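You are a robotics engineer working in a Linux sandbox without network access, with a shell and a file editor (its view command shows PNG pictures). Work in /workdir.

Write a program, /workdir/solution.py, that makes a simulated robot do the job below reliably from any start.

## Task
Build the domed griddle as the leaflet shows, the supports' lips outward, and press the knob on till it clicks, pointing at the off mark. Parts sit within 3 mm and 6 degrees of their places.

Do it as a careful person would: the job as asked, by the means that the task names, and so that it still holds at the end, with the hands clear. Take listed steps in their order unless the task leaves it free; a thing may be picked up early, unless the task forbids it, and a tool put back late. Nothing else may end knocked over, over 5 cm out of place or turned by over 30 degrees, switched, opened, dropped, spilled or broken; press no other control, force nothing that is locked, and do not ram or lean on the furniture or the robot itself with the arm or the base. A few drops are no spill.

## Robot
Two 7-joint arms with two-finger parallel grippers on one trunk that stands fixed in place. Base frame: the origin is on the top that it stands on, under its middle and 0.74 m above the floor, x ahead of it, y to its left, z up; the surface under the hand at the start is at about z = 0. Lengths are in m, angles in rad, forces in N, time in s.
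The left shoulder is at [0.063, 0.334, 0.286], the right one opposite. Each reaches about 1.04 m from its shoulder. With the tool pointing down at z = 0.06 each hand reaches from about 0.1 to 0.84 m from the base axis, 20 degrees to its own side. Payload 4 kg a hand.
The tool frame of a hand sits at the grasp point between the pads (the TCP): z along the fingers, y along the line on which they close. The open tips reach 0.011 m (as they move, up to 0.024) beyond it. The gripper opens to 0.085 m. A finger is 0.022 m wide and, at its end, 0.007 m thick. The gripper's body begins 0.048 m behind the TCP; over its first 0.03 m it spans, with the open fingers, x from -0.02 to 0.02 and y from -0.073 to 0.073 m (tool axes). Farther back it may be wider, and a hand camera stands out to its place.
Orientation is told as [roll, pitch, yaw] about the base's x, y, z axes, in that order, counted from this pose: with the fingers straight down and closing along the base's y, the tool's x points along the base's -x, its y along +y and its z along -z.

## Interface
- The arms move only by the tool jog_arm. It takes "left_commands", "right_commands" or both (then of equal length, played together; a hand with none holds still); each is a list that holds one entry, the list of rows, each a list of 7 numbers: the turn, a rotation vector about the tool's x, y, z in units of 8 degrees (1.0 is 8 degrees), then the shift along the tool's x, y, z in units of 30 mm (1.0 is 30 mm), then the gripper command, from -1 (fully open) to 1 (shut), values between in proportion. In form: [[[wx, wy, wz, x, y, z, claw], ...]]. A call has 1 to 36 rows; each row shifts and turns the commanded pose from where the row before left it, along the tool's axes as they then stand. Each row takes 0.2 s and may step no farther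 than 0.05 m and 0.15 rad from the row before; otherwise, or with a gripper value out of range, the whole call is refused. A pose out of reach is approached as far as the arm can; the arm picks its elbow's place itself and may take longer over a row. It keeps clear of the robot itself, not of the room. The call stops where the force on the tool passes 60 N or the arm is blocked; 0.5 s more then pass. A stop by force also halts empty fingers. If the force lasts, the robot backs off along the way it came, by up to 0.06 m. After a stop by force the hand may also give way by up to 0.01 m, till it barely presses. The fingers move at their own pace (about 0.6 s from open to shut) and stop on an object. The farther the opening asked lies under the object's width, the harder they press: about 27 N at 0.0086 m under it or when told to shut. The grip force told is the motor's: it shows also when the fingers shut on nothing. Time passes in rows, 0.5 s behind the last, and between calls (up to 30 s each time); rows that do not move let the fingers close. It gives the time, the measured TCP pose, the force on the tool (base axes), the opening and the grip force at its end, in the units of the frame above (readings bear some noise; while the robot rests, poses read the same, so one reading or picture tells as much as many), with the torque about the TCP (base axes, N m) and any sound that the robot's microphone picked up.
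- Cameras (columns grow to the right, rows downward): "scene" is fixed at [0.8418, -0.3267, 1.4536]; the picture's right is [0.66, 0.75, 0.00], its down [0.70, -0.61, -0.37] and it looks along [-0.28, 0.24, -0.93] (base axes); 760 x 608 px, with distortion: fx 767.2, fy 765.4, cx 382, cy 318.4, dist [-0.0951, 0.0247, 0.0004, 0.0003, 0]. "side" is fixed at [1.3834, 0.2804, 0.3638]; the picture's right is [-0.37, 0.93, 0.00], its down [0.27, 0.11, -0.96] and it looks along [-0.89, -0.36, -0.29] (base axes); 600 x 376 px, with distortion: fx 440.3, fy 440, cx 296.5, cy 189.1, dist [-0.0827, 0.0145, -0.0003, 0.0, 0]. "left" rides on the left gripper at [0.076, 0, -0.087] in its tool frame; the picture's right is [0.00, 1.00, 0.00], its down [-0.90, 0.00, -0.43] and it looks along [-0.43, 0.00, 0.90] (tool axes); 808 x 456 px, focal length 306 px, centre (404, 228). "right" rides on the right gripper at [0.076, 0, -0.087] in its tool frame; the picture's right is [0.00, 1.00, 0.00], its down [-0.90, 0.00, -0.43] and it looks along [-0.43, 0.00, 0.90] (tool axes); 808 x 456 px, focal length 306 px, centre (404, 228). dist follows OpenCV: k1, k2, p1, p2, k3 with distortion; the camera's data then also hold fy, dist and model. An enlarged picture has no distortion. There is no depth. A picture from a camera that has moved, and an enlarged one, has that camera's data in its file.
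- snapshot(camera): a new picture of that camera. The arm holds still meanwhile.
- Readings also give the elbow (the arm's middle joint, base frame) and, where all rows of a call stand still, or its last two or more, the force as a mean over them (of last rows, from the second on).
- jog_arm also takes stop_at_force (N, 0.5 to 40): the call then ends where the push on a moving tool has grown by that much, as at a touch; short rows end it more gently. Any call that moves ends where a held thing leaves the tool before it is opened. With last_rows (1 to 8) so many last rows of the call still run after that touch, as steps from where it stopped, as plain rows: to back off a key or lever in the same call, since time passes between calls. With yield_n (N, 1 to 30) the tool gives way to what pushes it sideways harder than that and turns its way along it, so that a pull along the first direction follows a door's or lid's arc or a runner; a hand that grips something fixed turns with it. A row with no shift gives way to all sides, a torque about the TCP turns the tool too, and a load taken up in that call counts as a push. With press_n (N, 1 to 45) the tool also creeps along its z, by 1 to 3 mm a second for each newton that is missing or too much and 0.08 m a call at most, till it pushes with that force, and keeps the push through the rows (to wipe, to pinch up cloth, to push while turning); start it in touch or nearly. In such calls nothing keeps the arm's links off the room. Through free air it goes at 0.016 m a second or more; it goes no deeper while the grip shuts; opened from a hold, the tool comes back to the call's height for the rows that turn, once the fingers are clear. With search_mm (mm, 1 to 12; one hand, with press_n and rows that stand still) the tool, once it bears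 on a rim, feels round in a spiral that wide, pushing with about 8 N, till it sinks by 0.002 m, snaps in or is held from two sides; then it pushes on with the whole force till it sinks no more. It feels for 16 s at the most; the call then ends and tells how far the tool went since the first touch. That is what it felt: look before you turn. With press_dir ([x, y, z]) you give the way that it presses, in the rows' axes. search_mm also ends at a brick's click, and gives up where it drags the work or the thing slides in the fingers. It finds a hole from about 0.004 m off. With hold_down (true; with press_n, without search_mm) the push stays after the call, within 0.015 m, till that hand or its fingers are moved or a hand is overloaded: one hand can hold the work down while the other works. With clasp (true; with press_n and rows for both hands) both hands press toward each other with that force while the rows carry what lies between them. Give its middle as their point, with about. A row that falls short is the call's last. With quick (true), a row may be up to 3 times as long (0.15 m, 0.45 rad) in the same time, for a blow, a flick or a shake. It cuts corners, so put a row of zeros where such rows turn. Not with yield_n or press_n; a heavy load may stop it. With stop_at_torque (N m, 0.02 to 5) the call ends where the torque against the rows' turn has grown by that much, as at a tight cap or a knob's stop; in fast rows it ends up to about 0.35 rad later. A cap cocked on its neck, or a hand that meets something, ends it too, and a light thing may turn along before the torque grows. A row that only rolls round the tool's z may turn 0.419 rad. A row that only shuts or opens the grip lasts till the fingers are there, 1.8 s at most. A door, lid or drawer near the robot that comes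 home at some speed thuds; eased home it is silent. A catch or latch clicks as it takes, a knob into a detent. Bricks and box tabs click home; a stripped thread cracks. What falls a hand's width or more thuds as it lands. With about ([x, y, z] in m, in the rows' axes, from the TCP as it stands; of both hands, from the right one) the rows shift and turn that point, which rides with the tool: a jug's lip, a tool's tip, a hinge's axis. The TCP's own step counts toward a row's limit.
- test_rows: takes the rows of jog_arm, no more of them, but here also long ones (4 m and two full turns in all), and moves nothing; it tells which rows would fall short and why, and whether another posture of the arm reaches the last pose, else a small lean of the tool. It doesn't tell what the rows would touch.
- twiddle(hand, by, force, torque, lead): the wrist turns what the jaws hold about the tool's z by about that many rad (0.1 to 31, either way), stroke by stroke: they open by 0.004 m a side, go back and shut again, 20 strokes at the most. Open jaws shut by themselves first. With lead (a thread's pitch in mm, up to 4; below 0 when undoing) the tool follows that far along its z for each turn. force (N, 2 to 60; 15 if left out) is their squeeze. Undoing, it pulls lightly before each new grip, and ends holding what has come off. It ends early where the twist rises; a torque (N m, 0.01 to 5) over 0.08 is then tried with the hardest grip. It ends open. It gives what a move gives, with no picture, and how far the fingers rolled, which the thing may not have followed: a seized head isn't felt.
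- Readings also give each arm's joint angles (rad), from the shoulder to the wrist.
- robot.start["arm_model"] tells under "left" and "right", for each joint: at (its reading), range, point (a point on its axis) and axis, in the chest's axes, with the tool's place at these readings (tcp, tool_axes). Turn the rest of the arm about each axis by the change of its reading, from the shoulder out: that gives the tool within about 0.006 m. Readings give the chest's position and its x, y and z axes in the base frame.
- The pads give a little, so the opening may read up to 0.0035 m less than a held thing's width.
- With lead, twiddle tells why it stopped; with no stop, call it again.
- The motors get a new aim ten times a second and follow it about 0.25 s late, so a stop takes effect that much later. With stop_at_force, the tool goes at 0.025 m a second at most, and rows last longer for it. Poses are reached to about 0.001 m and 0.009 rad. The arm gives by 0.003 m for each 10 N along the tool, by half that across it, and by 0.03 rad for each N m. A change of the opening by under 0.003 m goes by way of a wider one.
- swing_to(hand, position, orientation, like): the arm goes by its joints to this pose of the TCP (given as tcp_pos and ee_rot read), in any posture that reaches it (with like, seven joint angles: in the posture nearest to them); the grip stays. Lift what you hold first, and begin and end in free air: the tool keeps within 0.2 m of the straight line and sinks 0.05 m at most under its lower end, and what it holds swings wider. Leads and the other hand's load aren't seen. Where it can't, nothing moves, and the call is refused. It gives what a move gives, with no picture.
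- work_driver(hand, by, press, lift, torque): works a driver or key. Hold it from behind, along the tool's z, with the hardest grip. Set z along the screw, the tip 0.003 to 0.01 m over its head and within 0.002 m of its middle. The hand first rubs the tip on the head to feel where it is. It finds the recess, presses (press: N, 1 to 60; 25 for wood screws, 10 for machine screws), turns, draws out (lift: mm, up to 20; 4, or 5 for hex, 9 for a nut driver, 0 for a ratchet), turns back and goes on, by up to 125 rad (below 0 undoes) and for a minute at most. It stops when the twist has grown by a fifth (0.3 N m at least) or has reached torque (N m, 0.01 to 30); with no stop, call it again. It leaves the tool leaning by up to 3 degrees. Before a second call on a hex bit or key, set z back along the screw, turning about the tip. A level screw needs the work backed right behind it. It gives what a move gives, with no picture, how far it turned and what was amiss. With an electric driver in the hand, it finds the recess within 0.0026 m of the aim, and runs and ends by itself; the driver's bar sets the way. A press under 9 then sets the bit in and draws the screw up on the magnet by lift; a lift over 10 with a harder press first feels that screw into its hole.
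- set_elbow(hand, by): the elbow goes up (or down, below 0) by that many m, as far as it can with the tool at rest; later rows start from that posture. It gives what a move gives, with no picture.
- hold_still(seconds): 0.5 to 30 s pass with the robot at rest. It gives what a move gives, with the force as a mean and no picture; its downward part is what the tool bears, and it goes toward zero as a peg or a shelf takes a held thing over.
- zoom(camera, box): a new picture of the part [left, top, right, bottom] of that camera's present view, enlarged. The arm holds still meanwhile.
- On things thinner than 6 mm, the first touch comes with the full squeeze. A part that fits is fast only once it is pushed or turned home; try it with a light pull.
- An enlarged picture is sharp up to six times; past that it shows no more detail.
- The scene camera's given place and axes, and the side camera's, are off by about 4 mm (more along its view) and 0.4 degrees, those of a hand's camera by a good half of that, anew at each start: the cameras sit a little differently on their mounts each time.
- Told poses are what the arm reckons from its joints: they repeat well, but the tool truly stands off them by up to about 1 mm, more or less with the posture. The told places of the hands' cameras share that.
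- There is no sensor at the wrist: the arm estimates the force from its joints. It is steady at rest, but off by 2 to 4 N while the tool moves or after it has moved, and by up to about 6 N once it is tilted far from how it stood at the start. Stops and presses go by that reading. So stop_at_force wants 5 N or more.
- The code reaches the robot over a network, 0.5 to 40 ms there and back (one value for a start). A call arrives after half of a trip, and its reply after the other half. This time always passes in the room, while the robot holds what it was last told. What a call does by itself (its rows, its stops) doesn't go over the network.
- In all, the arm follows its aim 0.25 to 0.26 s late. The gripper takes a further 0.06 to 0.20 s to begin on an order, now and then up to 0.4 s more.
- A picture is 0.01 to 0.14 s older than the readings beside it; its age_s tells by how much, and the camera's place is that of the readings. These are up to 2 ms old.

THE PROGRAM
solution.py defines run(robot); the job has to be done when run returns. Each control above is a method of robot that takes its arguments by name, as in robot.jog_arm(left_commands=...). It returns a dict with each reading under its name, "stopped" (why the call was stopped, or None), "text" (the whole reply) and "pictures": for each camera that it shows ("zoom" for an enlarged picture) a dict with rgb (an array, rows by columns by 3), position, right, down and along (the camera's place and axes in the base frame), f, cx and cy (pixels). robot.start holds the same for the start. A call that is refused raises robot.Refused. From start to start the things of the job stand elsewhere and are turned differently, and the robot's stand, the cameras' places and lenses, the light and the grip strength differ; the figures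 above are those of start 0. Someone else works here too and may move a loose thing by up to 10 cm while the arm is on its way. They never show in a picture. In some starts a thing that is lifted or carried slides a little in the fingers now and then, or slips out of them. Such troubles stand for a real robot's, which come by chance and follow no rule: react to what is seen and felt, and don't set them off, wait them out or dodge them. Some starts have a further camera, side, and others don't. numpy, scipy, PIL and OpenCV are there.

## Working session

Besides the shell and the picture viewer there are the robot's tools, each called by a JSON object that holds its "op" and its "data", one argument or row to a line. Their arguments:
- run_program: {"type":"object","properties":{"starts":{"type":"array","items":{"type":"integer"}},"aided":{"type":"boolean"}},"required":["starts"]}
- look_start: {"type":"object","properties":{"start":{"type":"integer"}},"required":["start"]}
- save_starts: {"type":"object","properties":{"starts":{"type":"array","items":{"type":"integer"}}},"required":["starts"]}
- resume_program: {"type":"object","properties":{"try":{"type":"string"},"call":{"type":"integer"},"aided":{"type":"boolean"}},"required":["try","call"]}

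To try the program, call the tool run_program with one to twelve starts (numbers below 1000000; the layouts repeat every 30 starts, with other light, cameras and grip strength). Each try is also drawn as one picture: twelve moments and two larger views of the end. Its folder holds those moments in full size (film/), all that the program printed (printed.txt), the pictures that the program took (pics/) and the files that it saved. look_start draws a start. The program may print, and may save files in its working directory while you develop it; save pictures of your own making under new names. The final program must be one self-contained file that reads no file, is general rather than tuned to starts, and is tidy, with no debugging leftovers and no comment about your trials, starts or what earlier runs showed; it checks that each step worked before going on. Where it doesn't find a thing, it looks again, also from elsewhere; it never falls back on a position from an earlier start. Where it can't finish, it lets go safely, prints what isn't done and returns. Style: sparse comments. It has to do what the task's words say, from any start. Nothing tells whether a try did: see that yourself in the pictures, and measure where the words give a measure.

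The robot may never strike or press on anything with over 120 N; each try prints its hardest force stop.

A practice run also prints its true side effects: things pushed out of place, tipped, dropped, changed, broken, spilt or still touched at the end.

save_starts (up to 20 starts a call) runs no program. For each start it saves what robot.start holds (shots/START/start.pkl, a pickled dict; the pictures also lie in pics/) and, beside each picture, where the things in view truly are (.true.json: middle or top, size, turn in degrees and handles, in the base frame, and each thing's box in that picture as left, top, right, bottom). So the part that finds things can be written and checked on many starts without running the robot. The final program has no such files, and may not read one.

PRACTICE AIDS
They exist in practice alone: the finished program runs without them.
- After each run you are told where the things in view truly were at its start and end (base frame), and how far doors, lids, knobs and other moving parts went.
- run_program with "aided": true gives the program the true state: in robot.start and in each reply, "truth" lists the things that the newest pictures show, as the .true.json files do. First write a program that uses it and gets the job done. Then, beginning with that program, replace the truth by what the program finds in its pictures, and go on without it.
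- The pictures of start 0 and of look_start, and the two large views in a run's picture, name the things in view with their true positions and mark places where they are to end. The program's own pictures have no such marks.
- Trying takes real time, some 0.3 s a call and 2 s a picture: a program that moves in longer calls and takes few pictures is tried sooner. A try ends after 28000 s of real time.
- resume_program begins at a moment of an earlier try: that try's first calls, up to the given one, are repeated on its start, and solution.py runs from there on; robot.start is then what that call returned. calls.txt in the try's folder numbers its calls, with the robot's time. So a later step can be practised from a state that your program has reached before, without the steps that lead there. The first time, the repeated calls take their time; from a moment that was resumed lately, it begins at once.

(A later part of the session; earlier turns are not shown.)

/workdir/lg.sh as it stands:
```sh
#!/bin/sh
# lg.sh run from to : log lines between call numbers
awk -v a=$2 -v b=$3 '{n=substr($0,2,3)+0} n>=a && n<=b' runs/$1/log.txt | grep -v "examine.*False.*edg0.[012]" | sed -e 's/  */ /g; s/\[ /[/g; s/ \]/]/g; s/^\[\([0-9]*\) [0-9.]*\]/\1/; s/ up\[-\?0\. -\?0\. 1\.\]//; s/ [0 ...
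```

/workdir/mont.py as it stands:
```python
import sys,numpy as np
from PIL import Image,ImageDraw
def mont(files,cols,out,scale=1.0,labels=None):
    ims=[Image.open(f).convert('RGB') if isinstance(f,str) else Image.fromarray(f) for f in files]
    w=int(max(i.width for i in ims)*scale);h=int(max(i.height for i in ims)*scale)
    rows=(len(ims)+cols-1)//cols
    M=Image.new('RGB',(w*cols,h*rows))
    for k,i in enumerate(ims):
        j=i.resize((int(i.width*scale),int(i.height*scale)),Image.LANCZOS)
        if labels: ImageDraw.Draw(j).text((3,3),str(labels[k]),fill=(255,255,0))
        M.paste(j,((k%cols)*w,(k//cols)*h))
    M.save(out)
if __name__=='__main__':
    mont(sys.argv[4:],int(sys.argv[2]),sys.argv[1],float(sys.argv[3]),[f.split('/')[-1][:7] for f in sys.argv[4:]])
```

```bash
cd /workdir && F='NONE\|settle\|rack fit\|leaflet fit\|carry$\|test every'; for r in 22 9 20; do echo == $r; grep -n "FORCED\|! fit_\|!!!" runs/021_start$r/log.txt | cut -c1-120 | head -8; done; n=$(grep "FORCED" runs/021_start22/log.txt | cut -c2-4); ./lg.sh 021_start22 $n $((n+62)) 170 | grep -v "$F" | grep -v "dome fit\|measure_base" | head -90
```

```text
== 22
53:[ 39   80.7] ! fit_part the body can't be put there with this grip
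350:[257  393.8] ! fit_dome the dome has moved
411:[304  454.0] FORCED DROP dome [219.6 301.  151. ]
413:[307  457.5] ! fit_dome the dome slipped out of the fingers
453:[340  512.0] ! fit_dome the dome slipped out of the fingers
== 9
228:[161  261.5] ! fit_part the knob isn't gripped
243:[169  279.7] ! fit_part the knob isn't where it was
313:[218  363.0] FORCED DROP dome [335.   50.8 151.8]
315:[221  366.2] ! fit_dome the dome slipped out of the fingers
332:[229  377.3] ! fit_dome the dome isn't where it was
381:[323  533.1] ! fit_dome the dome is nowhere to be seen
443:[426  722.4] ! fit_dome the dome is nowhere to be seen
454:[431  729.0] ! fit_dome the dome isn't where it was
== 20
242:[173  285.4] ! fit_part the knob can't be put there with this grip
303:[221  361.6] FORCED DROP dome [238.4 244.2 142.2]
305:[224  365.2] ! fit_dome the dome slipped out of the fingers
332:[234  393.4] ! fit_dome the dome isn't where it was
342:[237  398.8] ! fit_dome the dome isn't where it was
364:[245  420.1] ! fit_dome the dome isn't where it was
374:[248  425.6] ! fit_dome the dome isn't where it was
398:[256  446.4] ! fit_dome the dome isn't where it was
304 . jog_a 7 l[247.6 559.4 149.8] F[0.2 -0.5 -2.2] g0.0179 r[219.6 301. 151.] F[-0.3 -0.2 -4.] g0.0179 
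304 FORCED DROP dome [219.6 301. 151.]
307 . jog_a 2 r[219.9 301. 151.] F[-0.5 -0.1 -0.6] g0.0 
307 ! fit_dome the dome slipped out of the fingers
307 > ease_down
308 . jog_a 32 stop_=6 l[247.4 558.3 37.] F[1.2 -0.2 1.8] g0.0179 STOP in row 31 (left hand): touch 
309 . jog_a 1 l[247.4 558.3 36.9] F[0.7 -0.2 0.9] g0.0346 
310 . jog_a 7 l[257.8 557.8 140.3] F[0.1 -0.6 -1.7] g0.0346 
311 . jog_a 1 r[219.9 301. 150.9] F[-0.8 1.6 -1.1] g0.0122 
311 > fit_dome
311 > inspect
312 . swing 0 r[362.8 180.3 188.2] F[-1.5 1.2 -1.4] g0.0122 dq0.02 
314 sits cap True off [-0.3 -0.8 0.1] yaw-0.4 up[-0.02 -0.01 1.] col0.81 edg0.71 ERR[1.2 0. -0.1] dyaw-90.8 tilt0
315 sits support False off [-0.8 -0.2 0.] yaw-179.2 up[0.02 -0. 1.] col0.54 edg0.73 ERR[1.2 -0.6 -0.5] dyaw179.5 tilt0
316 sits support True off [-0.4 -0.4 0.] yaw-0.5 up[-0.02 -0.02 1.] col0.85 edg0.86 ERR[-0. 0.9 -0.4] dyaw-0.8 tilt0
317 sits support True off [0.3 0.3 -0.] yaw1.0 up[-0.01 0.01 1.] col0.86 edg0.86 ERR[1.1 0.1 -0.2] dyaw1.7 tilt0
318 sits knob False off [0.1 -0.2 0.] yaw80.1 col-0.09 edg0.95 ERR[-0.2 -0. -0.7] dyaw79.7 tilt0
318 > check support
319 . swing 0 r[463. 204. 167.4] F[-1. 0.6 0.] g0.0122 dq0.01 
321 sits support True off [-1.3 -0.4 0.] yaw0.8 up[-0.02 -0. 1.] col0.89 edg0.78 ERR[0.1 -0.6 -0.6] dyaw-0.5 tilt0
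321 > check knob
322 . swing 0 r[241.6 156.4 152.9] F[-0.3 1.1 0.4] g0.0122 dq0.02 
324 sits knob False off [-0.4 -3.8 -0.] yaw-2.0 col0.56 edg0.45 ERR[-3.5 0.2 -0.6] dyaw-2.4 tilt0
325 . swing 0 r[551.8 -38.8 338.8] F[-1.7 0. -0.9] g0.0122 dq0.01 
326 . swing 0 l[250. 138. 150.5] F[-0.3 -0.3 0.2] g0.0346 dq0.04 
328 sits knob True off [-0.4 0.4 0.1] yaw-0.5 col0.47 edg0.75 ERR[0.2 -1. -0.5] dyaw-0.6 tilt0
329 . swing 0 l[291.3 377. 208.9] F[1.2 -2.2 0.1] g0.0346 dq0.03 
330 plan_carry c3.8 [375.7 183.9 81.5] yaw101.9 left w0.018 lean15
331 . jog_a 1 l[291.3 376.9 208.8] F[0.9 -2.4 0.4] g0.0323 r[551.5 -38.4 338.6] F[-1.9 0.6 -1.1] g0.0851 
332 . swing 0 l[254.9 557. 122.6] F[1.1 -0.1 -0.4] g0.0323 dq0.01 
333 . swing 0 r[213.5 290.5 122.9] F[0. 0.7 0.1] g0.0851 dq0.02 
336 . jog_a 1 l[254.9 556.2 122.7] F[1.2 -0.5 0.2] g0.0323 r[211.4 289.8 122.8] F[-1.4 0.4 0.6] g0.0851 
337 . jog_a 22 stop_=7 l[247.8 556.3 37.4] F[0.5 -2.8 0.7] g0.0323 r[211.6 297.5 32.] F[-1.1 0.7 -1.4] g0.0851 
338 . jog_a 1 l[248.3 556.4 37.4] F[1. -0.5 -1.2] g0.0179 r[212.1 297.1 32.4] F[-2. -1.3 -0.4] g0.0678 
340 . jog_a 23 l[247.7 556.2 145.9] F[2.8 -0.8 -1.1] g0.0176 r[215.7 297.1 141.4] F[-1. 0.2 -0.8] g0.0 STOP in row 8 (right hand): the held thing left the tool 
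340 ! carry the dome slipped out of the fingers
340 ! fit_dome the dome slipped out of the fingers
340 > ease_down
341 . jog_a 31 stop_=6 l[246.7 556.2 37.] F[2.3 -1.1 -2.2] g0.0179 STOP in row 30 (left hand): touch 
342 . jog_a 1 l[246.7 556.2 37.] F[2.1 -1.5 -0.5] g0.0346 
343 . jog_a 8 l[256.4 554.7 140.4] F[0.1 -0.5 -1.5] g0.0346 
344 . jog_a 1 r[214.8 297.8 140.9] F[-1.3 -0.3 -0.2] g0.0122 
344 > fit_dome
344 > inspect
345 . swing 0 r[355.2 170.7 188.3] F[-2.1 0.7 -0.5] g0.0122 dq0.01 
347 sits cap True off [0.8 -1.3 0.] yaw0.4 up[0.02 0. 1.] col0.82 edg0.70 ERR[0.7 -1. 0.] dyaw-89.9 tilt0
348 sits support True off [-0.3 0.2 -0.] yaw1.2 up[-0.01 -0.01 1.] col0.87 edg0.86 ERR[1.2 -0.1 -0.4] dyaw-0.2 tilt0
349 sits support False off [0. 0. 0.] yaw-0.0 col0.00 edg0.00 ERR[0.1 0.8 -0.1] dyaw-0.4 tilt0
350 sits support True off [-0.3 0.3 0.] yaw-0.6 up[-0.01 0.01 1.] col0.89 edg0.90 ERR[1.3 0.3 0.1] dyaw0.1 tilt0
351 sits knob True off [0. 0.2 0.1] yaw3.6 up[0. 0.01 1.] col-0.16 edg0.91 ERR[0.1 -0. -0.3] dyaw3.3 tilt0
351 > check support
352 . swing 0 r[309. 266.1 167.6] F[-1.2 -0.8 -0.8] g0.0122 dq0.03 
354 sits support True off [-0.3 0.5 0.] yaw0.9 up[-0.01 0.01 1.] col0.91 edg0.89 ERR[0. 0.4 -0.2] dyaw0.6 tilt0
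355 . swing 0 r[457.5 80.2 338.2] F[-1.3 1.3 -0.8] g0.0122 dq0.02 
356 . swing 0 l[310.1 427.2 208.7] F[1.3 0.3 -1.7] g0.0346 dq0.01 
357 plan_carry c4.6 [375.9 184.7 81.6] yaw101.7 left w0.018 lean15
358 . jog_a 1 l[310. 427.6 208.4] F[1.8 -0.9 -1.6] g0.0323 r[457.2 80.7 339.] F[-1.8 1.2 -0.7] g0.0851 
359 . swing 0 l[252.2 554.8 122.2] F[2.1 -2.3 1.1] g0.0323 dq0.01 
360 . swing 0 r[211.2 298. 121.9] F[-0.5 -0.6 -0.3] g0.0851 dq0.03 
363 . jog_a 1 l[253.4 555.9 122.4] F[2.1 -0.5 1.] g0.0323 r[208.6 299.3 121.8] F[-0.1 0. -0.1] g0.0851 
364 . jog_a 22 stop_=7 l[246.8 556.9 37.5] F[1.8 -0.8 -0.1] g0.0323 r[208.8 299.4 31.3] F[-2. 0.3 1.5] g0.0851 
365 . jog_a 1 l[247. 556.9 37.6] F[1.3 -0.2 -0.5] g0.0179 r[209.3 299.4 31.7] F[-1.1 0.7 1.] g0.0678 
```

```bash
cd /workdir && ls runs/021_start20/pics | sed -n '/^22[4-9]\|^23[0-9]/p' | grep png | tr '\n' ' '; ls runs/021_start9/pics | sed -n '/^22[2-9]\|^23[0-9]/p' | grep png | tr '\n' ' '; ./lg.sh 021_start20 221 237 170 | grep -v "sits\|check"| head -40; ./lg.sh 021_start9 218 230 170; python3 mont.py /tmp/m.png 2 0.8 $(ls runs/021_start20/pics/23[4-9]_scene.png | head -1) $(ls runs/021_start9/pics/23[0-9]_scene.png | head -1) $(ls runs/021_start20/f234*dome* | tail -1) $(ls runs/021_start9/f229*dome* | tail -1)
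```

```text
226_left.png 228_left.png 229_zoom.png 235_zoom.png 239_right.png 223_left.png 224_zoom.png 231_zoom.png 233_left.png 234_zoom.png 235_zoom.png 236_zoom.png 237_zoom.png 238_zoom.png 221 . jog_a 21 l[238.4 244.2 142.2] F[-3.1 2.2 -3.] g0.0681 r[497.9 245.6 148.8] F[2.3 -1.5 -0.2] g0.018 
221 carry
221 FORCED DROP dome [238.4 244.2 142.2]
224 . jog_a 2 l[239.8 244.3 142.3] F[-0.3 0. -0.7] g0.0 
224 ! fit_dome the dome slipped out of the fingers
224 > ease_down
225 . jog_a 32 stop_=6 r[500.7 246.1 121.] F[0.6 -1.5 -2.9] g0.0177 STOP in row 9 (right hand): touch 
226 . jog_a 1 r[500.8 246.1 121.2] F[1.1 -0.3 0.5] g0.0333 
227 . jog_a 6 r[501.1 235.9 186.9] F[0.5 -0.9 0.2] g0.0333 
228 . jog_a 1 l[239.8 244.3 142.2] F[0.2 0.9 -1.] g0.012 
228 > fit_dome
229 . swing 0 r[280.2 -198.6 238.4] F[2. 0. 1.5] g0.0333 dq0.04 
230 . swing 0 l[394.6 258. 310.4] F[0.6 0.1 -0.2] g0.012 dq0.05 
231 measure_base [323.3 148.4 0.5] yaw-144.4 ERR[0.2 1.5 3.] dyaw-0.4 tilt0 share0.77
231 dome fit [371.9 255.6 87.2] yaw-175.7 ERR[-15.1 -4.4 51.5] dyaw7.3 tilt22 share0.18
231 dome fit [372. 256. 87.2] yaw-175.7 ERR[-15. -4. 51.5] dyaw7.3 tilt22 share0.19
231 dome fit [385.3 250. 0.] yaw1.1 ERR[-1.7 -10. -35.7] dyaw-175.9 tilt22 share0.43
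231 dome fit [380.7 257.1 86.8] yaw178.6 up[0.11 -0.02 0.99] ERR[-3.2 -3.6 50.9] dyaw1.6 tilt22 share0.22
231 plan_carry NONE
231 plan_carry NONE
231 plan_carry NONE
231 plan_carry NONE
231 plan_carry NONE
231 plan_carry c2.9 [336.1 130.3 82.3] yaw35.6 left w0.018 lean15
231 plan_drag c0.5 [385.3 290. 0.] yaw-13.9 left w0.068 lean0
232 . jog_a 1 l[394.4 257.8 309.9] F[0.7 0.1 0.7] g0.0852 
233 . swing 0 l[515.9 253. 120.] F[0.7 0.7 0.7] g0.0852 dq0.01 
234 dome fit [373.9 251.2 0.] yaw1.2 ERR[-13.1 -8.8 -35.7] dyaw-175.8 tilt22 share0.26
234 dome fit [370.8 253.4 0.] yaw0.0 ERR[-16.2 -6.6 -35.7] dyaw-177.0 tilt22 share0.29
234 dome fit [386.3 261.8 0.3] yaw-4.7 up[0.06 0.02 1.] ERR[-2.4 1.4 -35.4] dyaw178.3 tilt22 share0.32
234 > forget dome
234 ! fit_dome the dome isn't where it was
234 > fit_dome
235 spotted dome [378.3 258.5 0.] yaw4.4 ERR[-8.7 -1.5 -35.7] dyaw-172.6 tilt22
236 . swing 0 l[402.2 249.6 223.] F[-0.4 0.2 0.1] g0.0852 dq0.01 
237 measure_base [322.6 147.9 0.5] yaw-144.3 ERR[-0.6 0.9 3.] dyaw-0.3 tilt0 share0.51
237 dome fit [377.8 251.9 -0.1] yaw1.8 ERR[-9.2 -8.1 -35.8] dyaw-175.2 tilt22 share0.19
237 dome fit [377.3 261.3 -0.1] yaw-3.4 ERR[-9.6 1.3 -35.8] dyaw179.6 tilt22 share0.25
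237 dome fit [385.8 256.4 -0.] yaw-0.8 ERR[-1.2 -3.6 -35.7] dyaw-177.8 tilt22 share0.30
237 dome fit [376.8 259.6 -0.6] yaw-3.4 up[-0.01 -0.09 1.] ERR[-9.8 2.1 -36.4] dyaw179.6 tilt22 share0.28
218 . jog_a 23 l[335. 50.8 151.8] F[1.7 -2.9 -1.4] g0.0175 r[581.8 -31.7 149.9] F[1. 0.2 -4.] g0.0182 
218 carry
218 FORCED DROP dome [335. 50.8 151.8]
221 . jog_a 2 l[334.9 50.8 150.4] F[0.9 -0.8 0.] g0.0 
221 ! fit_dome the dome slipped out of the fingers
221 > ease_down
222 . jog_a 32 stop_=6 r[582.6 -30.6 140.3] F[0.3 0. -3.3] g0.0175 STOP in row 5 (right hand): touch 
223 . jog_a 1 r[582.2 -30.7 140.8] F[-1.2 -0.4 -0.4] g0.034 
224 . jog_a 6 r[580.1 -35.7 206.3] F[-0.1 -0.5 -1.9] g0.034 
225 . jog_a 1 l[334.9 50.8 150.4] F[0.7 -0.9 0.] g0.0119 
225 > fit_dome
225 route left 2
226 . swing 0 l[316.7 69.3 206.1] F[0.7 -1.1 0.7] g0.0119 dq0.01 
227 . swing 0 l[50.2 73.3 329.9] F[0.3 -1.1 0.9] g0.0119 dq0.07 
228 . swing 0 r[455.3 36.7 326.2] F[0. -0.8 -2.4] g0.034 dq0.02 
229 measure_base [449.1 38.6 -0.1] yaw165.7 ERR[0. 0.6 2.4] dyaw0.7 tilt0 share0.71
229 dome fit [460.6 11.4 102.9] yaw165.3 up[-0.02 0. 1.] ERR[-4.8 -4.4 32.2] dyaw2.3 tilt19 share0.28
229 dome fit [460.6 11.3 102.9] yaw165.4 up[-0.02 0. 1.] ERR[-4.7 -4.5 32.2] dyaw2.4 tilt19 share0.27
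229 dome fit [486.7 -46.2 0.] yaw169.6 ERR[21.7 -62.2 -70.7] dyaw6.6 tilt19 share0.32
229 dome fit [457.6 19.6 103.3] yaw164.3 up[-0.12 0.04 0.99] ERR[-10.3 5.4 32.4] dyaw1.3 tilt19 share0.30
229 > forget dome
229 ! fit_dome the dome isn't where it was
229 > fit_domels: cannot access 'runs/021_start20/pics/23[4-9]_scene.png': No such file or directory
ls: cannot access 'runs/021_start9/pics/23[0-9]_scene.png': No such file or directory
```

View /tmp/m.png

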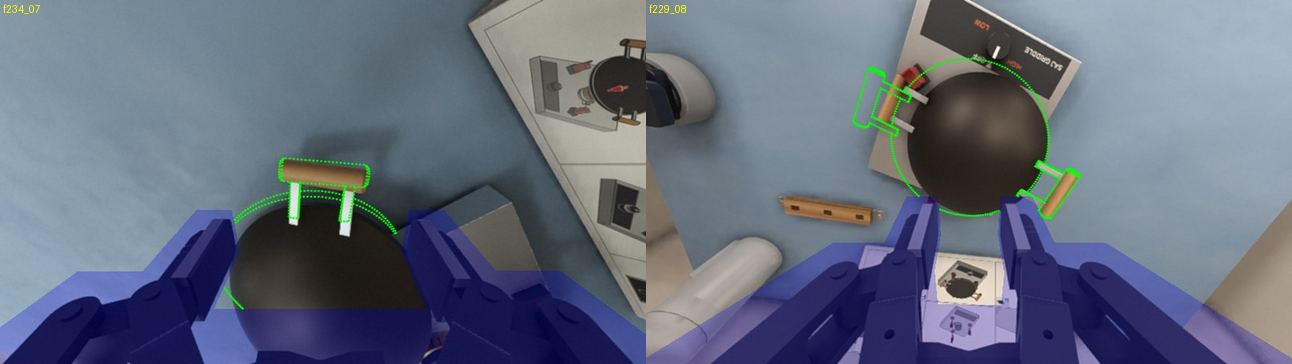

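```bash
cd /workdir && wc -l src/*.py && cat src/a_head.py src/b_shapes.py src/c_models.py src/d_view.py
```

```text
   119 src/a_head.py
    61 src/b_shapes.py
   116 src/c_models.py
   165 src/d_view.py
   229 src/e_find.py
   106 src/f_arm.py
   198 src/g_room.py
   151 src/h_grips.py
    90 src/i_dome.py
   148 src/j_rig.py
    65 src/k_worker.py
   273 src/l_finder.py
   359 src/m_job.py
  2080 total
"""Builds the domed griddle: burner body, flame ring, cap, three supports, knob, dome."""
import copy
import itertools
from types import SimpleNamespace

import cv2
import numpy as np
from scipy.spatial import ConvexHull
from scipy.spatial.transform import Rotation

PI = np.pi
X, Y, Z = np.eye(3)
HANDS = ("left", "right")
TOOL_DOWN = np.diag([-1.0, 1.0, -1.0])
CAMERA_AT = np.array([0.076, 0.0, -0.087])
CAMERA_AXES = np.array([[0, 1, 0], [-0.9026, 0, -0.4305], [-0.4305, 0, 0.9026]]).T


class Trouble(Exception):
    """A step went wrong; the caller may try it again."""


class Refusal(Trouble):
    """The robot turned a call down; nothing moved."""


class Slip(Trouble):
    """A thing left the fingers."""

    def __init__(self, message, place):
        super().__init__(message)
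        self.place = place


class Plan(SimpleNamespace):
    """What a planner chose."""


# ---------------------------------------------------------------- frames


def turn(vector):
    return Rotation.from_rotvec(np.array(vector, float)).as_matrix()


def turn_vector(matrix):
    return Rotation.from_matrix(matrix).as_rotvec()


def frame(at=(0, 0, 0), axes=None, yaw=0.0):
    T = np.eye(4)
    T[:3, :3] = turn(Z * yaw) if axes is None else axes
    T[:3, 3] = at
    return T


def inv(T):
    return frame(-T[:3, :3].T @ T[:3, 3], T[:3, :3].T)


def apply(T, points):
    return np.asarray(points) @ T[:3, :3].T + T[:3, 3]


def apply_each(poses, points):
    return points @ poses[:, :3, :3].transpose(0, 2, 1) + poses[:, None, :3, 3]


def shifted(T, by):
    T = T.copy()
    T[..., :3, 3] += by
    return T


def raised(T, by):
    return shifted(T, Z * by)


def yaw_of(T):
    return float(np.arctan2(T[1, 0], T[0, 0]))


def wrap(angle, period=2 * PI):
    return (angle + period / 2) % period - period / 2


def unit(v):
    return v / np.maximum(np.linalg.norm(v, axis=-1, keepdims=True), 1e-12)


def apart(A, B):
    """Distance and angle between two poses."""
    return np.linalg.norm(A[:3, 3] - B[:3, 3]), np.linalg.norm(turn_vector(A[:3, :3].T @ B[:3, :3]))


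def between(A, B, share):
    R = A[:3, :3] @ turn(share * turn_vector(A[:3, :3].T @ B[:3, :3]))
    return frame(A[:3, 3] + share * (B[:3, 3] - A[:3, 3]), R)


def line(A, B, stride=0.04, twist=0.13):
    """Poses from A (left out) to B, one for each row."""
    distance, angle = apart(A, B)
    count = int(max(distance / stride, angle / twist)) + 1
    return [between(A, B, (k + 1) / count) for k in range(count)]


def circle(radius, z, count=32):
    a = np.arange(count) * 2 * PI / count
    return np.c_[radius * np.cos(a), radius * np.sin(a), np.full(count, float(z))]


def corners(xs, ys, zs):
    return np.array(list(itertools.product(xs, ys, zs)), float)


BALL = unit(np.delete(corners((-1, 0, 1), (-1, 0, 1), (-1, 0, 1)), 13, 0))


# ---------------------------------------------------------------- shapes


class Shape:
    """Convex solids, with marks (painted or sunk outlines on level faces), sampled along their edges."""

    def __init__(self, solids, marks=(), spacing=0.001):
        self.solids = [np.asarray(s, float) for s in solids]
        self.planes, lines = [], []
        for solid in self.solids:
            hull = ConvexHull(solid)
            self.planes.append(np.unique(hull.equations.round(5), axis=0))
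            normal = hull.equations[:, :3]
            for i, (face, beside) in enumerate(zip(hull.simplices, hull.neighbors)):
                for k, j in enumerate(beside):
                    if j > i and normal[i] @ normal[j] < 0.9999:
                        lines.append((*solid[np.delete(face, k)], normal[i], normal[j]))
        for outline, facing in marks:
            lines += [(a, b, facing, -facing) for a, b in zip(outline, np.roll(outline, -1, 0))]
        rows = []
        for a, b, one, other in lines:
            count = max(1, round(np.linalg.norm(b - a) / spacing))
            rows += [(a + (b - a) * (k + 0.5) / count, unit(b - a), one, other) for k in range(count)]
        self.points, self.tangents, self.one, self.other = np.array(rows).transpose(1, 0, 2)
        bend = (self.one * self.other).sum(1)
        self.mark, self.sharp = bend < -0.999, bend < 0.9
        self.vertices = np.vstack(self.solids)
        self.middle = (self.vertices.min(0) + self.vertices.max(0)) / 2
        self.half = self.vertices.max(0) - self.middle
        self.bounds = [np.vstack([p, np.c_[BALL, -(s @ BALL.T).max(0)]]) for p, s in zip(self.planes, self.solids)]
        self.radius = np.linalg.norm(self.vertices - self.middle, axis=1).max()

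    def distance(self, points):
        return np.min([(points @ p[:, :3].T + p[:, 3]).max(-1) for p in self.bounds], 0)

    def hides(self, eye, points, slack=0.0002):
        hidden = np.zeros(len(points), bool)
        for p in self.planes:
            start = p[:, :3] @ eye + p[:, 3] + slack
            rate = (points - eye) @ p[:, :3].T
            t = -start / np.where(np.abs(rate) < 1e-12, 1e-12, rate)
            hidden |= np.where(rate < 0, t, 0).max(1).clip(0) < np.where(rate >= 0, t, 1).min(1).clip(max=1)
        return hidden

    def edges(self, eye):
        """Indices of the edge samples that show from eye."""
        to_eye = unit(eye - self.points)
        a, b = (to_eye * self.one).sum(1) > 0, (to_eye * self.other).sum(1) > 0
        shown = np.flatnonzero(np.where(self.mark, a, (a != b) | (a & self.sharp)))
        return shown[~self.hides(eye, self.points[shown])]


def disc(radius, low, high, bevel=0.0, count=36):
    rings = [(radius - bevel, low), (radius, low + bevel), (radius, high - bevel), (radius - bevel, high)]
    return np.vstack([circle(r, z, count) for r, z in (rings if bevel else rings[1:3])])


def rectangle(xs, ys, z):
    return corners(xs, ys, [z])[[0, 1, 3, 2]]


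# ---------------------------------------------------------------- the things, in metres

PLATE = 0.04
PLATE_HALF = np.array([0.115, 0.1375])
BURNER = np.array([0.0, 0.0225, 0.0])
STEM = np.array([0.0, -0.106, 0.0])
SOCKETS = [frame(BURNER, yaw=a) @ frame(0.0975 * X) for a in np.radians([90, 210, 330])]
TABLE_HALF = np.array([0.6, 0.425])
HANDLE = np.array([0.13, 0.0, 0.022])


def base_shape():
    solids = [corners([-0.115, 0.115], [-0.1375, 0.1375], [0.01, PLATE]),
              disc(0.003, PLATE, PLATE + 0.023, count=16) + BURNER + 0.035 * X,
              disc(0.003, PLATE, PLATE + 0.015, 0.0009, 16) + STEM]
    paint = PLATE + 0.0003
    marks = [circle(0.0157, PLATE) + BURNER, rectangle([-0.1002, 0.1002], [-0.135, -0.077], paint),
             np.array([[0, -0.0888, paint], [0.0042, -0.0786, paint], [-0.0042, -0.0786, paint]])]
    for T in SOCKETS:
        solids.append(apply(T, corners([-0.0139, 0.0139], [-0.012, 0.012], [PLATE, PLATE + 0.0116])))
        marks.append(apply(T, rectangle([-0.0075, 0.0075], [-0.0055, 0.0055], PLATE + 0.0116)))
    return Shape(solids, [(m, Z) for m in marks], 0.0015)


def dome_shape():
    ball = (0.1**2 + 0.045**2) / 0.09
    rings = [circle(r, 0.055 - ball + np.sqrt(ball**2 - r**2), 48) for r in np.linspace(0.1, 0.01, 6)]
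    solids = [np.vstack([circle(0.1, 0, 48)] + rings)]
    for side in (1, -1):
        solids.append(disc(0.009, -0.034, 0.034, 0.002, 20)[:, [0, 2, 1]] + HANDLE * [side, 1, 1])
        solids += [corners([side * 0.085, side * 0.13], [y - 0.004, y + 0.004], [0.0215, 0.0235]) for y in (0.022, -0.022)]
    return Shape(solids, spacing=0.003)


def leaflet_shape():
    slope = frame((0, -0.0965, 0.003), turn(np.radians(59.8) * X))
    board = apply(slope, corners([-0.21, 0.21], [0, 0.303], [-0.002, 0]))
    strut = apply(slope, rectangle([-0.18, 0.18], [0.01, 0.29], -0.003))
    panels = [rectangle([-0.2015, 0.2015], [0.009, 0.272], 0), rectangle([-0.067, 0.067], [0.009, 0.272], 0),
              rectangle([-0.2015, 0.2015], [0.097, 0.184], 0)]
    return Shape([board, corners([-0.21, 0.21], [-0.092, 0.097], [0, 0.003]), np.vstack([strut, strut * [1, 1, 0]])],
                 [(apply(slope, panel), slope[:3, 2]) for panel in panels], 0.005)


FORK = [corners([0.025, 0.0397], [s * 0.0042, s * 0.0076], [0.016, 0.024]) for s in (1, -1)]
POINTER = rectangle([-0.0016, 0.0016], [0.001, 0.0145], 0.021)
LIP = np.vstack([corners([0.0042, 0.0109], [-0.0066, 0.0066], [0.0407]),
                 corners([0.0087, 0.0109], [-0.0066, 0.0066], [0.0517])])
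RACK_HOLES = [frame((x, 0, 0.005)) for x in (-0.06, 0, 0.06)]

SHAPES = {
    "base": base_shape(),
    "body": Shape([disc(0.015, 0, 0.017, 0.0008), disc(0.0259, 0.016, 0.022, 0.0008),
                   disc(0.0259, 0.022, 0.032, 0.0008)] + FORK,
                  [(circle(0.0192, 0.032, 36), Z), (circle(0.011, 0, 36), -Z)], 0.0015),
    "ring": Shape([disc(0.0177, 0, 0.01, 0.0008), disc(0.0277, 0.009, 0.022, 0.0005)],
                  [(circle(0.0153, 0.022, 36), Z), (circle(0.0153, 0, 36), -Z)], 0.0015),
    "cap": Shape([disc(0.014, 0, 0.01, 0.001), disc(0.0278, 0.008, 0.017, 0.0018)], spacing=0.0015),
    "knob": Shape([disc(0.0165, 0, 0.0143, 0.0005), disc(0.0165, 0.0143, 0.0206, 0.002)],
                  [(POINTER, Z), (circle(0.0038, 0, 16), -Z)], 0.0015),
    "support": Shape([corners([-0.0068, 0.0068], [-0.0046, 0.0046], [0, 0.011]),
                      corners([-0.0109, 0.0109], [-0.0066, 0.0066], [0.011, 0.0407]), LIP]),
    "dome": dome_shape(),
    "rack": Shape([corners([-0.08, 0.08], [-0.016, 0.016], [0, 0.016])],
                  [(apply(T, rectangle([-0.0075, 0.0075], [-0.0055, 0.0055], 0.011)), Z) for T in RACK_HOLES], 0.003),
    "leaflet": leaflet_shape(),
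    "trunk": Shape([disc(0.052, 0, 0.08, count=12), corners([-0.125, 0.082], [-0.032, 0.032], [0.065, 0.13]),
                    np.vstack([circle(0.024, 0.1, 8) + 0.01 * X, circle(0.024, 0.9, 8) - 0.232 * X]),
                    corners([-0.3, -0.09], [-0.06, 0.06], [0.75, 0.95])], spacing=1),
    "column": Shape([disc(0.056, 0, 0.33, count=12)], spacing=1),
}
# The rim of the lip's narrow top shows only as an outline.
SHAPES["support"].sharp &= SHAPES["support"].points[:, 2] < 0.0515

# Where each part ends, on the base; the supports have a socket each.
SEATS = {
    "body": [frame(BURNER + 0.024 * Z)],
    "ring": [frame(BURNER + 0.048 * Z)],
    "cap": [frame(BURNER + 0.0635 * Z)],
    "support": [raised(T, 0.041) for T in SOCKETS],
    "knob": [frame(STEM + 0.041 * Z)],
    "dome": [frame(BURNER + 0.0817 * Z)],
}
ROUND = ("ring", "cap")


def tip_of(gap):
    """How far the finger tips reach past the TCP; they swing out as the gripper shuts."""
    return 0.0572 * np.sqrt(1 - (gap / 0.1143 - 0.094) ** 2) - 0.0324


def hand_balls(gap):
    """Centres (tool frame) and radii of balls that cover the hand."""
    tip, half = tip_of(gap), gap / 2
    across, along = (-0.0095, -0.005, 0, 0.005, 0.0095), tip - np.array([0.0015, 0.007, 0.014, 0.023, 0.033])
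    finger = [(*p, 0.0015) for p in corners(across, [half + 0.0015], along)]
    finger += [(*p, 0.0015) for p in corners(across[::2], [half + 0.006], along[:1])]
    finger += [(*p, 0.004) for p in corners([-0.0065, 0, 0.0065], [half + 0.0095], along[1:] - 0.003)]
    finger += [(0, half + 0.014, tip - 0.053, 0.016), (0, 0.03 + 0.6 * half, -0.06, 0.019),
               (0, 0.042 + 0.3 * half, -0.08, 0.019), (0, 0.017, -0.068, 0.021), (0.058, 0.02, -0.155, 0.03)]
    rest = [(0, 0, -0.1, 0.042), (0, 0, -0.135, 0.043), (-0.042, 0, -0.1, 0.026), (0.081, 0, -0.098, 0.025),
            (0.055, 0, -0.11, 0.015)]
    balls = np.vstack([finger, np.array(finger) * [1, -1, 1, 1], rest])
    return balls[:, :3], balls[:, 3]


def hand_outline(gap):
    """The parts of the hand that its own camera sees."""
    tip, half = tip_of(gap), gap / 2
    finger = [corners([-0.0125, 0.0125], [half - 0.0005, half + 0.016], [tip + 0.0015, tip - 0.04]),
              np.vstack([corners([-0.016, 0.016], [half - 0.003, half + 0.033], [tip - 0.04]),
                         corners([-0.021, 0.021], [0.002, 0.075], [-0.075])])]
    palm = corners([-0.021, 0.021], [-0.035, 0.035], [-0.046, -0.08])
    return finger + [f * [1, -1, 1] for f in finger] + [palm]


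# ---------------------------------------------------------------- pictures


class View:
    """A picture with its camera. Blockers are (shape, pose) pairs that may stand in front of things."""

    def __init__(self, picture, fix=None, tool=None):
        self.rgb = np.ascontiguousarray(picture["rgb"])
        axes = np.array([picture["right"], picture["down"], picture["along"]], float).T
        self.told = frame(picture["position"], Rotation.from_matrix(axes).as_matrix())
        self.pose = self.told if fix is None else self.told @ fix
        self.focal = np.array([picture["f"], picture.get("fy", picture["f"])])
        self.centre = np.array([picture["cx"], picture["cy"]]) - 0.5
        self.dist = np.array(picture.get("dist", np.zeros(5)), float)
        self.size = np.array(self.rgb.shape[1::-1])
        self.clear = np.ones(self.rgb.shape[:2], "u1")
        self.tool, self.blockers, self.blurred, self.colours = tool, [], {}, {}

    @property
    def eye(self):
        return self.pose[:3, 3]

    def bend(self, r2):
        r2 = np.minimum(r2, 1.5)
        return 1 + r2 * (self.dist[0] + r2 * self.dist[1])

    def pixels(self, local):
        flat = local[..., :2] / np.maximum(local[..., 2:], 1e-3)
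        return flat * self.bend((flat**2).sum(-1, keepdims=True)) * self.focal + self.centre

    def project(self, points):
        return self.pixels(apply(inv(self.pose), points))

    def on_level(self, pixels, z):
        flat = bent = (np.asarray(pixels, float) - self.centre) / self.focal
        for _ in range(5):
            flat = bent / self.bend((flat**2).sum(-1, keepdims=True))
        ray = np.concatenate([flat, np.ones_like(flat[..., :1])], -1) @ self.pose[:3, :3].T
        return self.eye + ray * (z - self.eye[2]) / np.minimum(ray[..., 2:], -1e-3)

    def holds(self, pixels, border=2):
        return ((pixels > border) & (pixels < self.size - 1 - border)).all(-1)

    def scale(self, point):
        """Pixels to the metre at that point."""
        return self.focal[0] / max((point - self.eye) @ self.pose[:3, 2], 0.02)

    def draw(self, image, solids, value, shrink=1, corner=0):
        for solid in solids:
            local = apply(inv(self.pose), solid)
            local = local[local[:, 2] > 0.015]
            if len(local) > 2:
                pixels = (self.pixels(local).clip(-3e4, 3e4) + 0.5) / shrink - 0.5 - corner
                cv2.fillConvexPoly(image, cv2.convexHull(np.int32(16 * pixels)), value, shift=4)
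        return image

    def unblocked(self, points):
        pixels = self.project(points)
        free = self.holds(pixels, 4) & (sample(self.clear, pixels) > 0)
        for shape, T in self.blockers:
            free &= ~shape.hides(apply(inv(T), self.eye), apply(inv(T), points))
        return free

    def smooth(self, sigma):
        sigma = round(2 * sigma) / 2
        if sigma not in self.blurred:
            self.blurred[sigma] = cv2.GaussianBlur(np.log(self.rgb.astype("f4") + 25), (0, 0), sigma)
        return self.blurred[sigma]


def sample(image, pixels):
    flat = np.asarray(pixels, "f4").reshape(-1, 2)
    grid = np.resize(flat, (len(flat) // 1024 + 1, 1024, 2))
    values = cv2.remap(image, grid, None, cv2.INTER_LINEAR, borderMode=cv2.BORDER_REPLICATE)
    return values.reshape(-1, *image.shape[2:])[: len(flat)].reshape(*np.shape(pixels)[:-1], *image.shape[2:])


def edge_samples(shape, T, view):
    """The shape's edge points that this view shows, with their pixels and the edges' normals there."""
    shown = shape.edges(apply(inv(T), view.eye))
    points = apply(T, shape.points[shown])
    pixels = view.project(points)
    step = view.project(points + 1e-4 * shape.tangents[shown] @ T[:3, :3].T) - pixels
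    keep = view.unblocked(points) & (np.linalg.norm(step, axis=1) > 2.5e-5 * view.scale(T[:3, 3]))
    return shape.points[shown][keep], pixels[keep], unit(step[keep, ::-1]) * [1, -1]


def nearest_edges(view, pixels, normals, reach):
    """For each pixel: the offset to the likeliest edge along its normal, and that edge's strength (0 to 1)."""
    sigma = float(np.clip(reach / 7, 1, 4))
    step = sigma / 2
    offsets = np.arange(-np.ceil(reach / step) - 2, np.ceil(reach / step) + 3) * step
    line = pixels[:, None] + offsets[:, None] * normals[:, None]
    along = 1.5 * sigma * normals[:, None, ::-1] * [1, -1]
    profile = sum(sample(view.smooth(sigma), line + k * along) for k in (-1, 0, 1)) / 3
    slope = np.linalg.norm(profile[:, 2:] - profile[:, :-2], axis=2)
    before, here, after, offsets = slope[:, :-2], slope[:, 1:-1], slope[:, 2:], offsets[2:-2]
    strength = here**2 / (here**2 + 0.04**2) * ((here > before) & (here >= after))
    best = (strength * here**0.25 * np.exp(-1.5 * (offsets / reach) ** 2)).argmax(1)
    pick = np.arange(len(pixels)), best
    fine = (before[pick] - after[pick]) / np.minimum(before[pick] - 2 * here[pick] + after[pick], -1e-9) / 2
    return offsets[best] + step * fine.clip(-1, 1), strength[pick]


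def nudge(x):
    return frame(x[:3], turn(x[3:6]))


def fit_edges(shape, views, poses, spread, reaches):
    """Finds the numbers x, each expected within its spread, that lay the shape's edges on the pictures'.

    poses(x) gives the shape's pose for each view. Returns x and the share of the edges that were matched.
    """
    spread = np.asarray(spread, float)
    x, share = np.zeros(len(spread)), 0.0
    for reach in reaches:
        matches = []
        for view, T in zip(views, poses(x)):
            points, pixels, normals = edge_samples(shape, T, view)
            scale = view.scale(apply(T, shape.middle))
            within = max(reach * scale, 2.0)
            offset, strength = nearest_edges(view, pixels, normals, within) if len(points) else ([], [])
            matches.append((points, normals, (pixels * normals).sum(1) + offset, strength, within, scale))
        strength = np.concatenate([m[3] for m in matches])
        if len(strength) < 25:
            return x, 0.0
        within = np.concatenate([np.full(len(m[0]), m[4]) for m in matches])
        near = np.concatenate([np.full(len(m[0]), max(0.0005 * m[5], 0.8)) for m in matches])

        def misses(y):
            return np.concatenate([(v.project(apply(T, m[0])) * m[1]).sum(1) - m[2]
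                                   for v, T, m in zip(views, poses(y), matches)])

        miss = misses(x)
        slopes = np.array([misses(x + d) - miss for d in np.diag(spread) * 1e-3]).T * 1e3
        change = np.zeros(len(x))
        for soft in (0.8, 0.5, 0.3, 0.2, 0.2):
            weight = strength / (1 + ((miss + slopes @ change) / (soft * within)) ** 2) ** 2 / (4 * within) ** 2
            weighted = slopes.T * weight * 8
            change = -np.linalg.solve(weighted @ slopes + np.eye(len(x)), weighted @ miss + x / spread)
        x = x + change * spread
        share = float(np.mean(strength * (np.abs(miss + slopes @ change) < near)))
    return x, share


COARSE = (0.005, 0.004, 0.003, 0.002, 0.0013, 0.0008, 0.0006)
FINE = COARSE[3:]
ROUGH = (0.012, 0.008, 0.005, 0.003)


def fit_pose(shape, T, views, spread, reaches=COARSE):
    """Refines T by shifts and turns along the base's axes (spread: six numbers) about the shape's middle."""
    pivot = frame(apply(T, shape.middle))
    local = inv(pivot) @ T
    x, share = fit_edges(shape, views, lambda y: [pivot @ nudge(y) @ local] * len(views), spread, reaches)
    return pivot @ nudge(x) @ local, share


def fit_round(shape, T, views, spread, step):
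    """The best of several fits that begin a step off T, shifted or turned."""
    starts = [shifted(T @ frame(yaw=side * step / shape.radius), by)
              for side in (0, 1, -1) for by in (0, *circle(step, 0, 4 if side else 6))]
    return max((fit_pose(shape, U, views, spread, ROUGH[1:] + FINE) for U in starts), key=lambda fit: fit[1])
```

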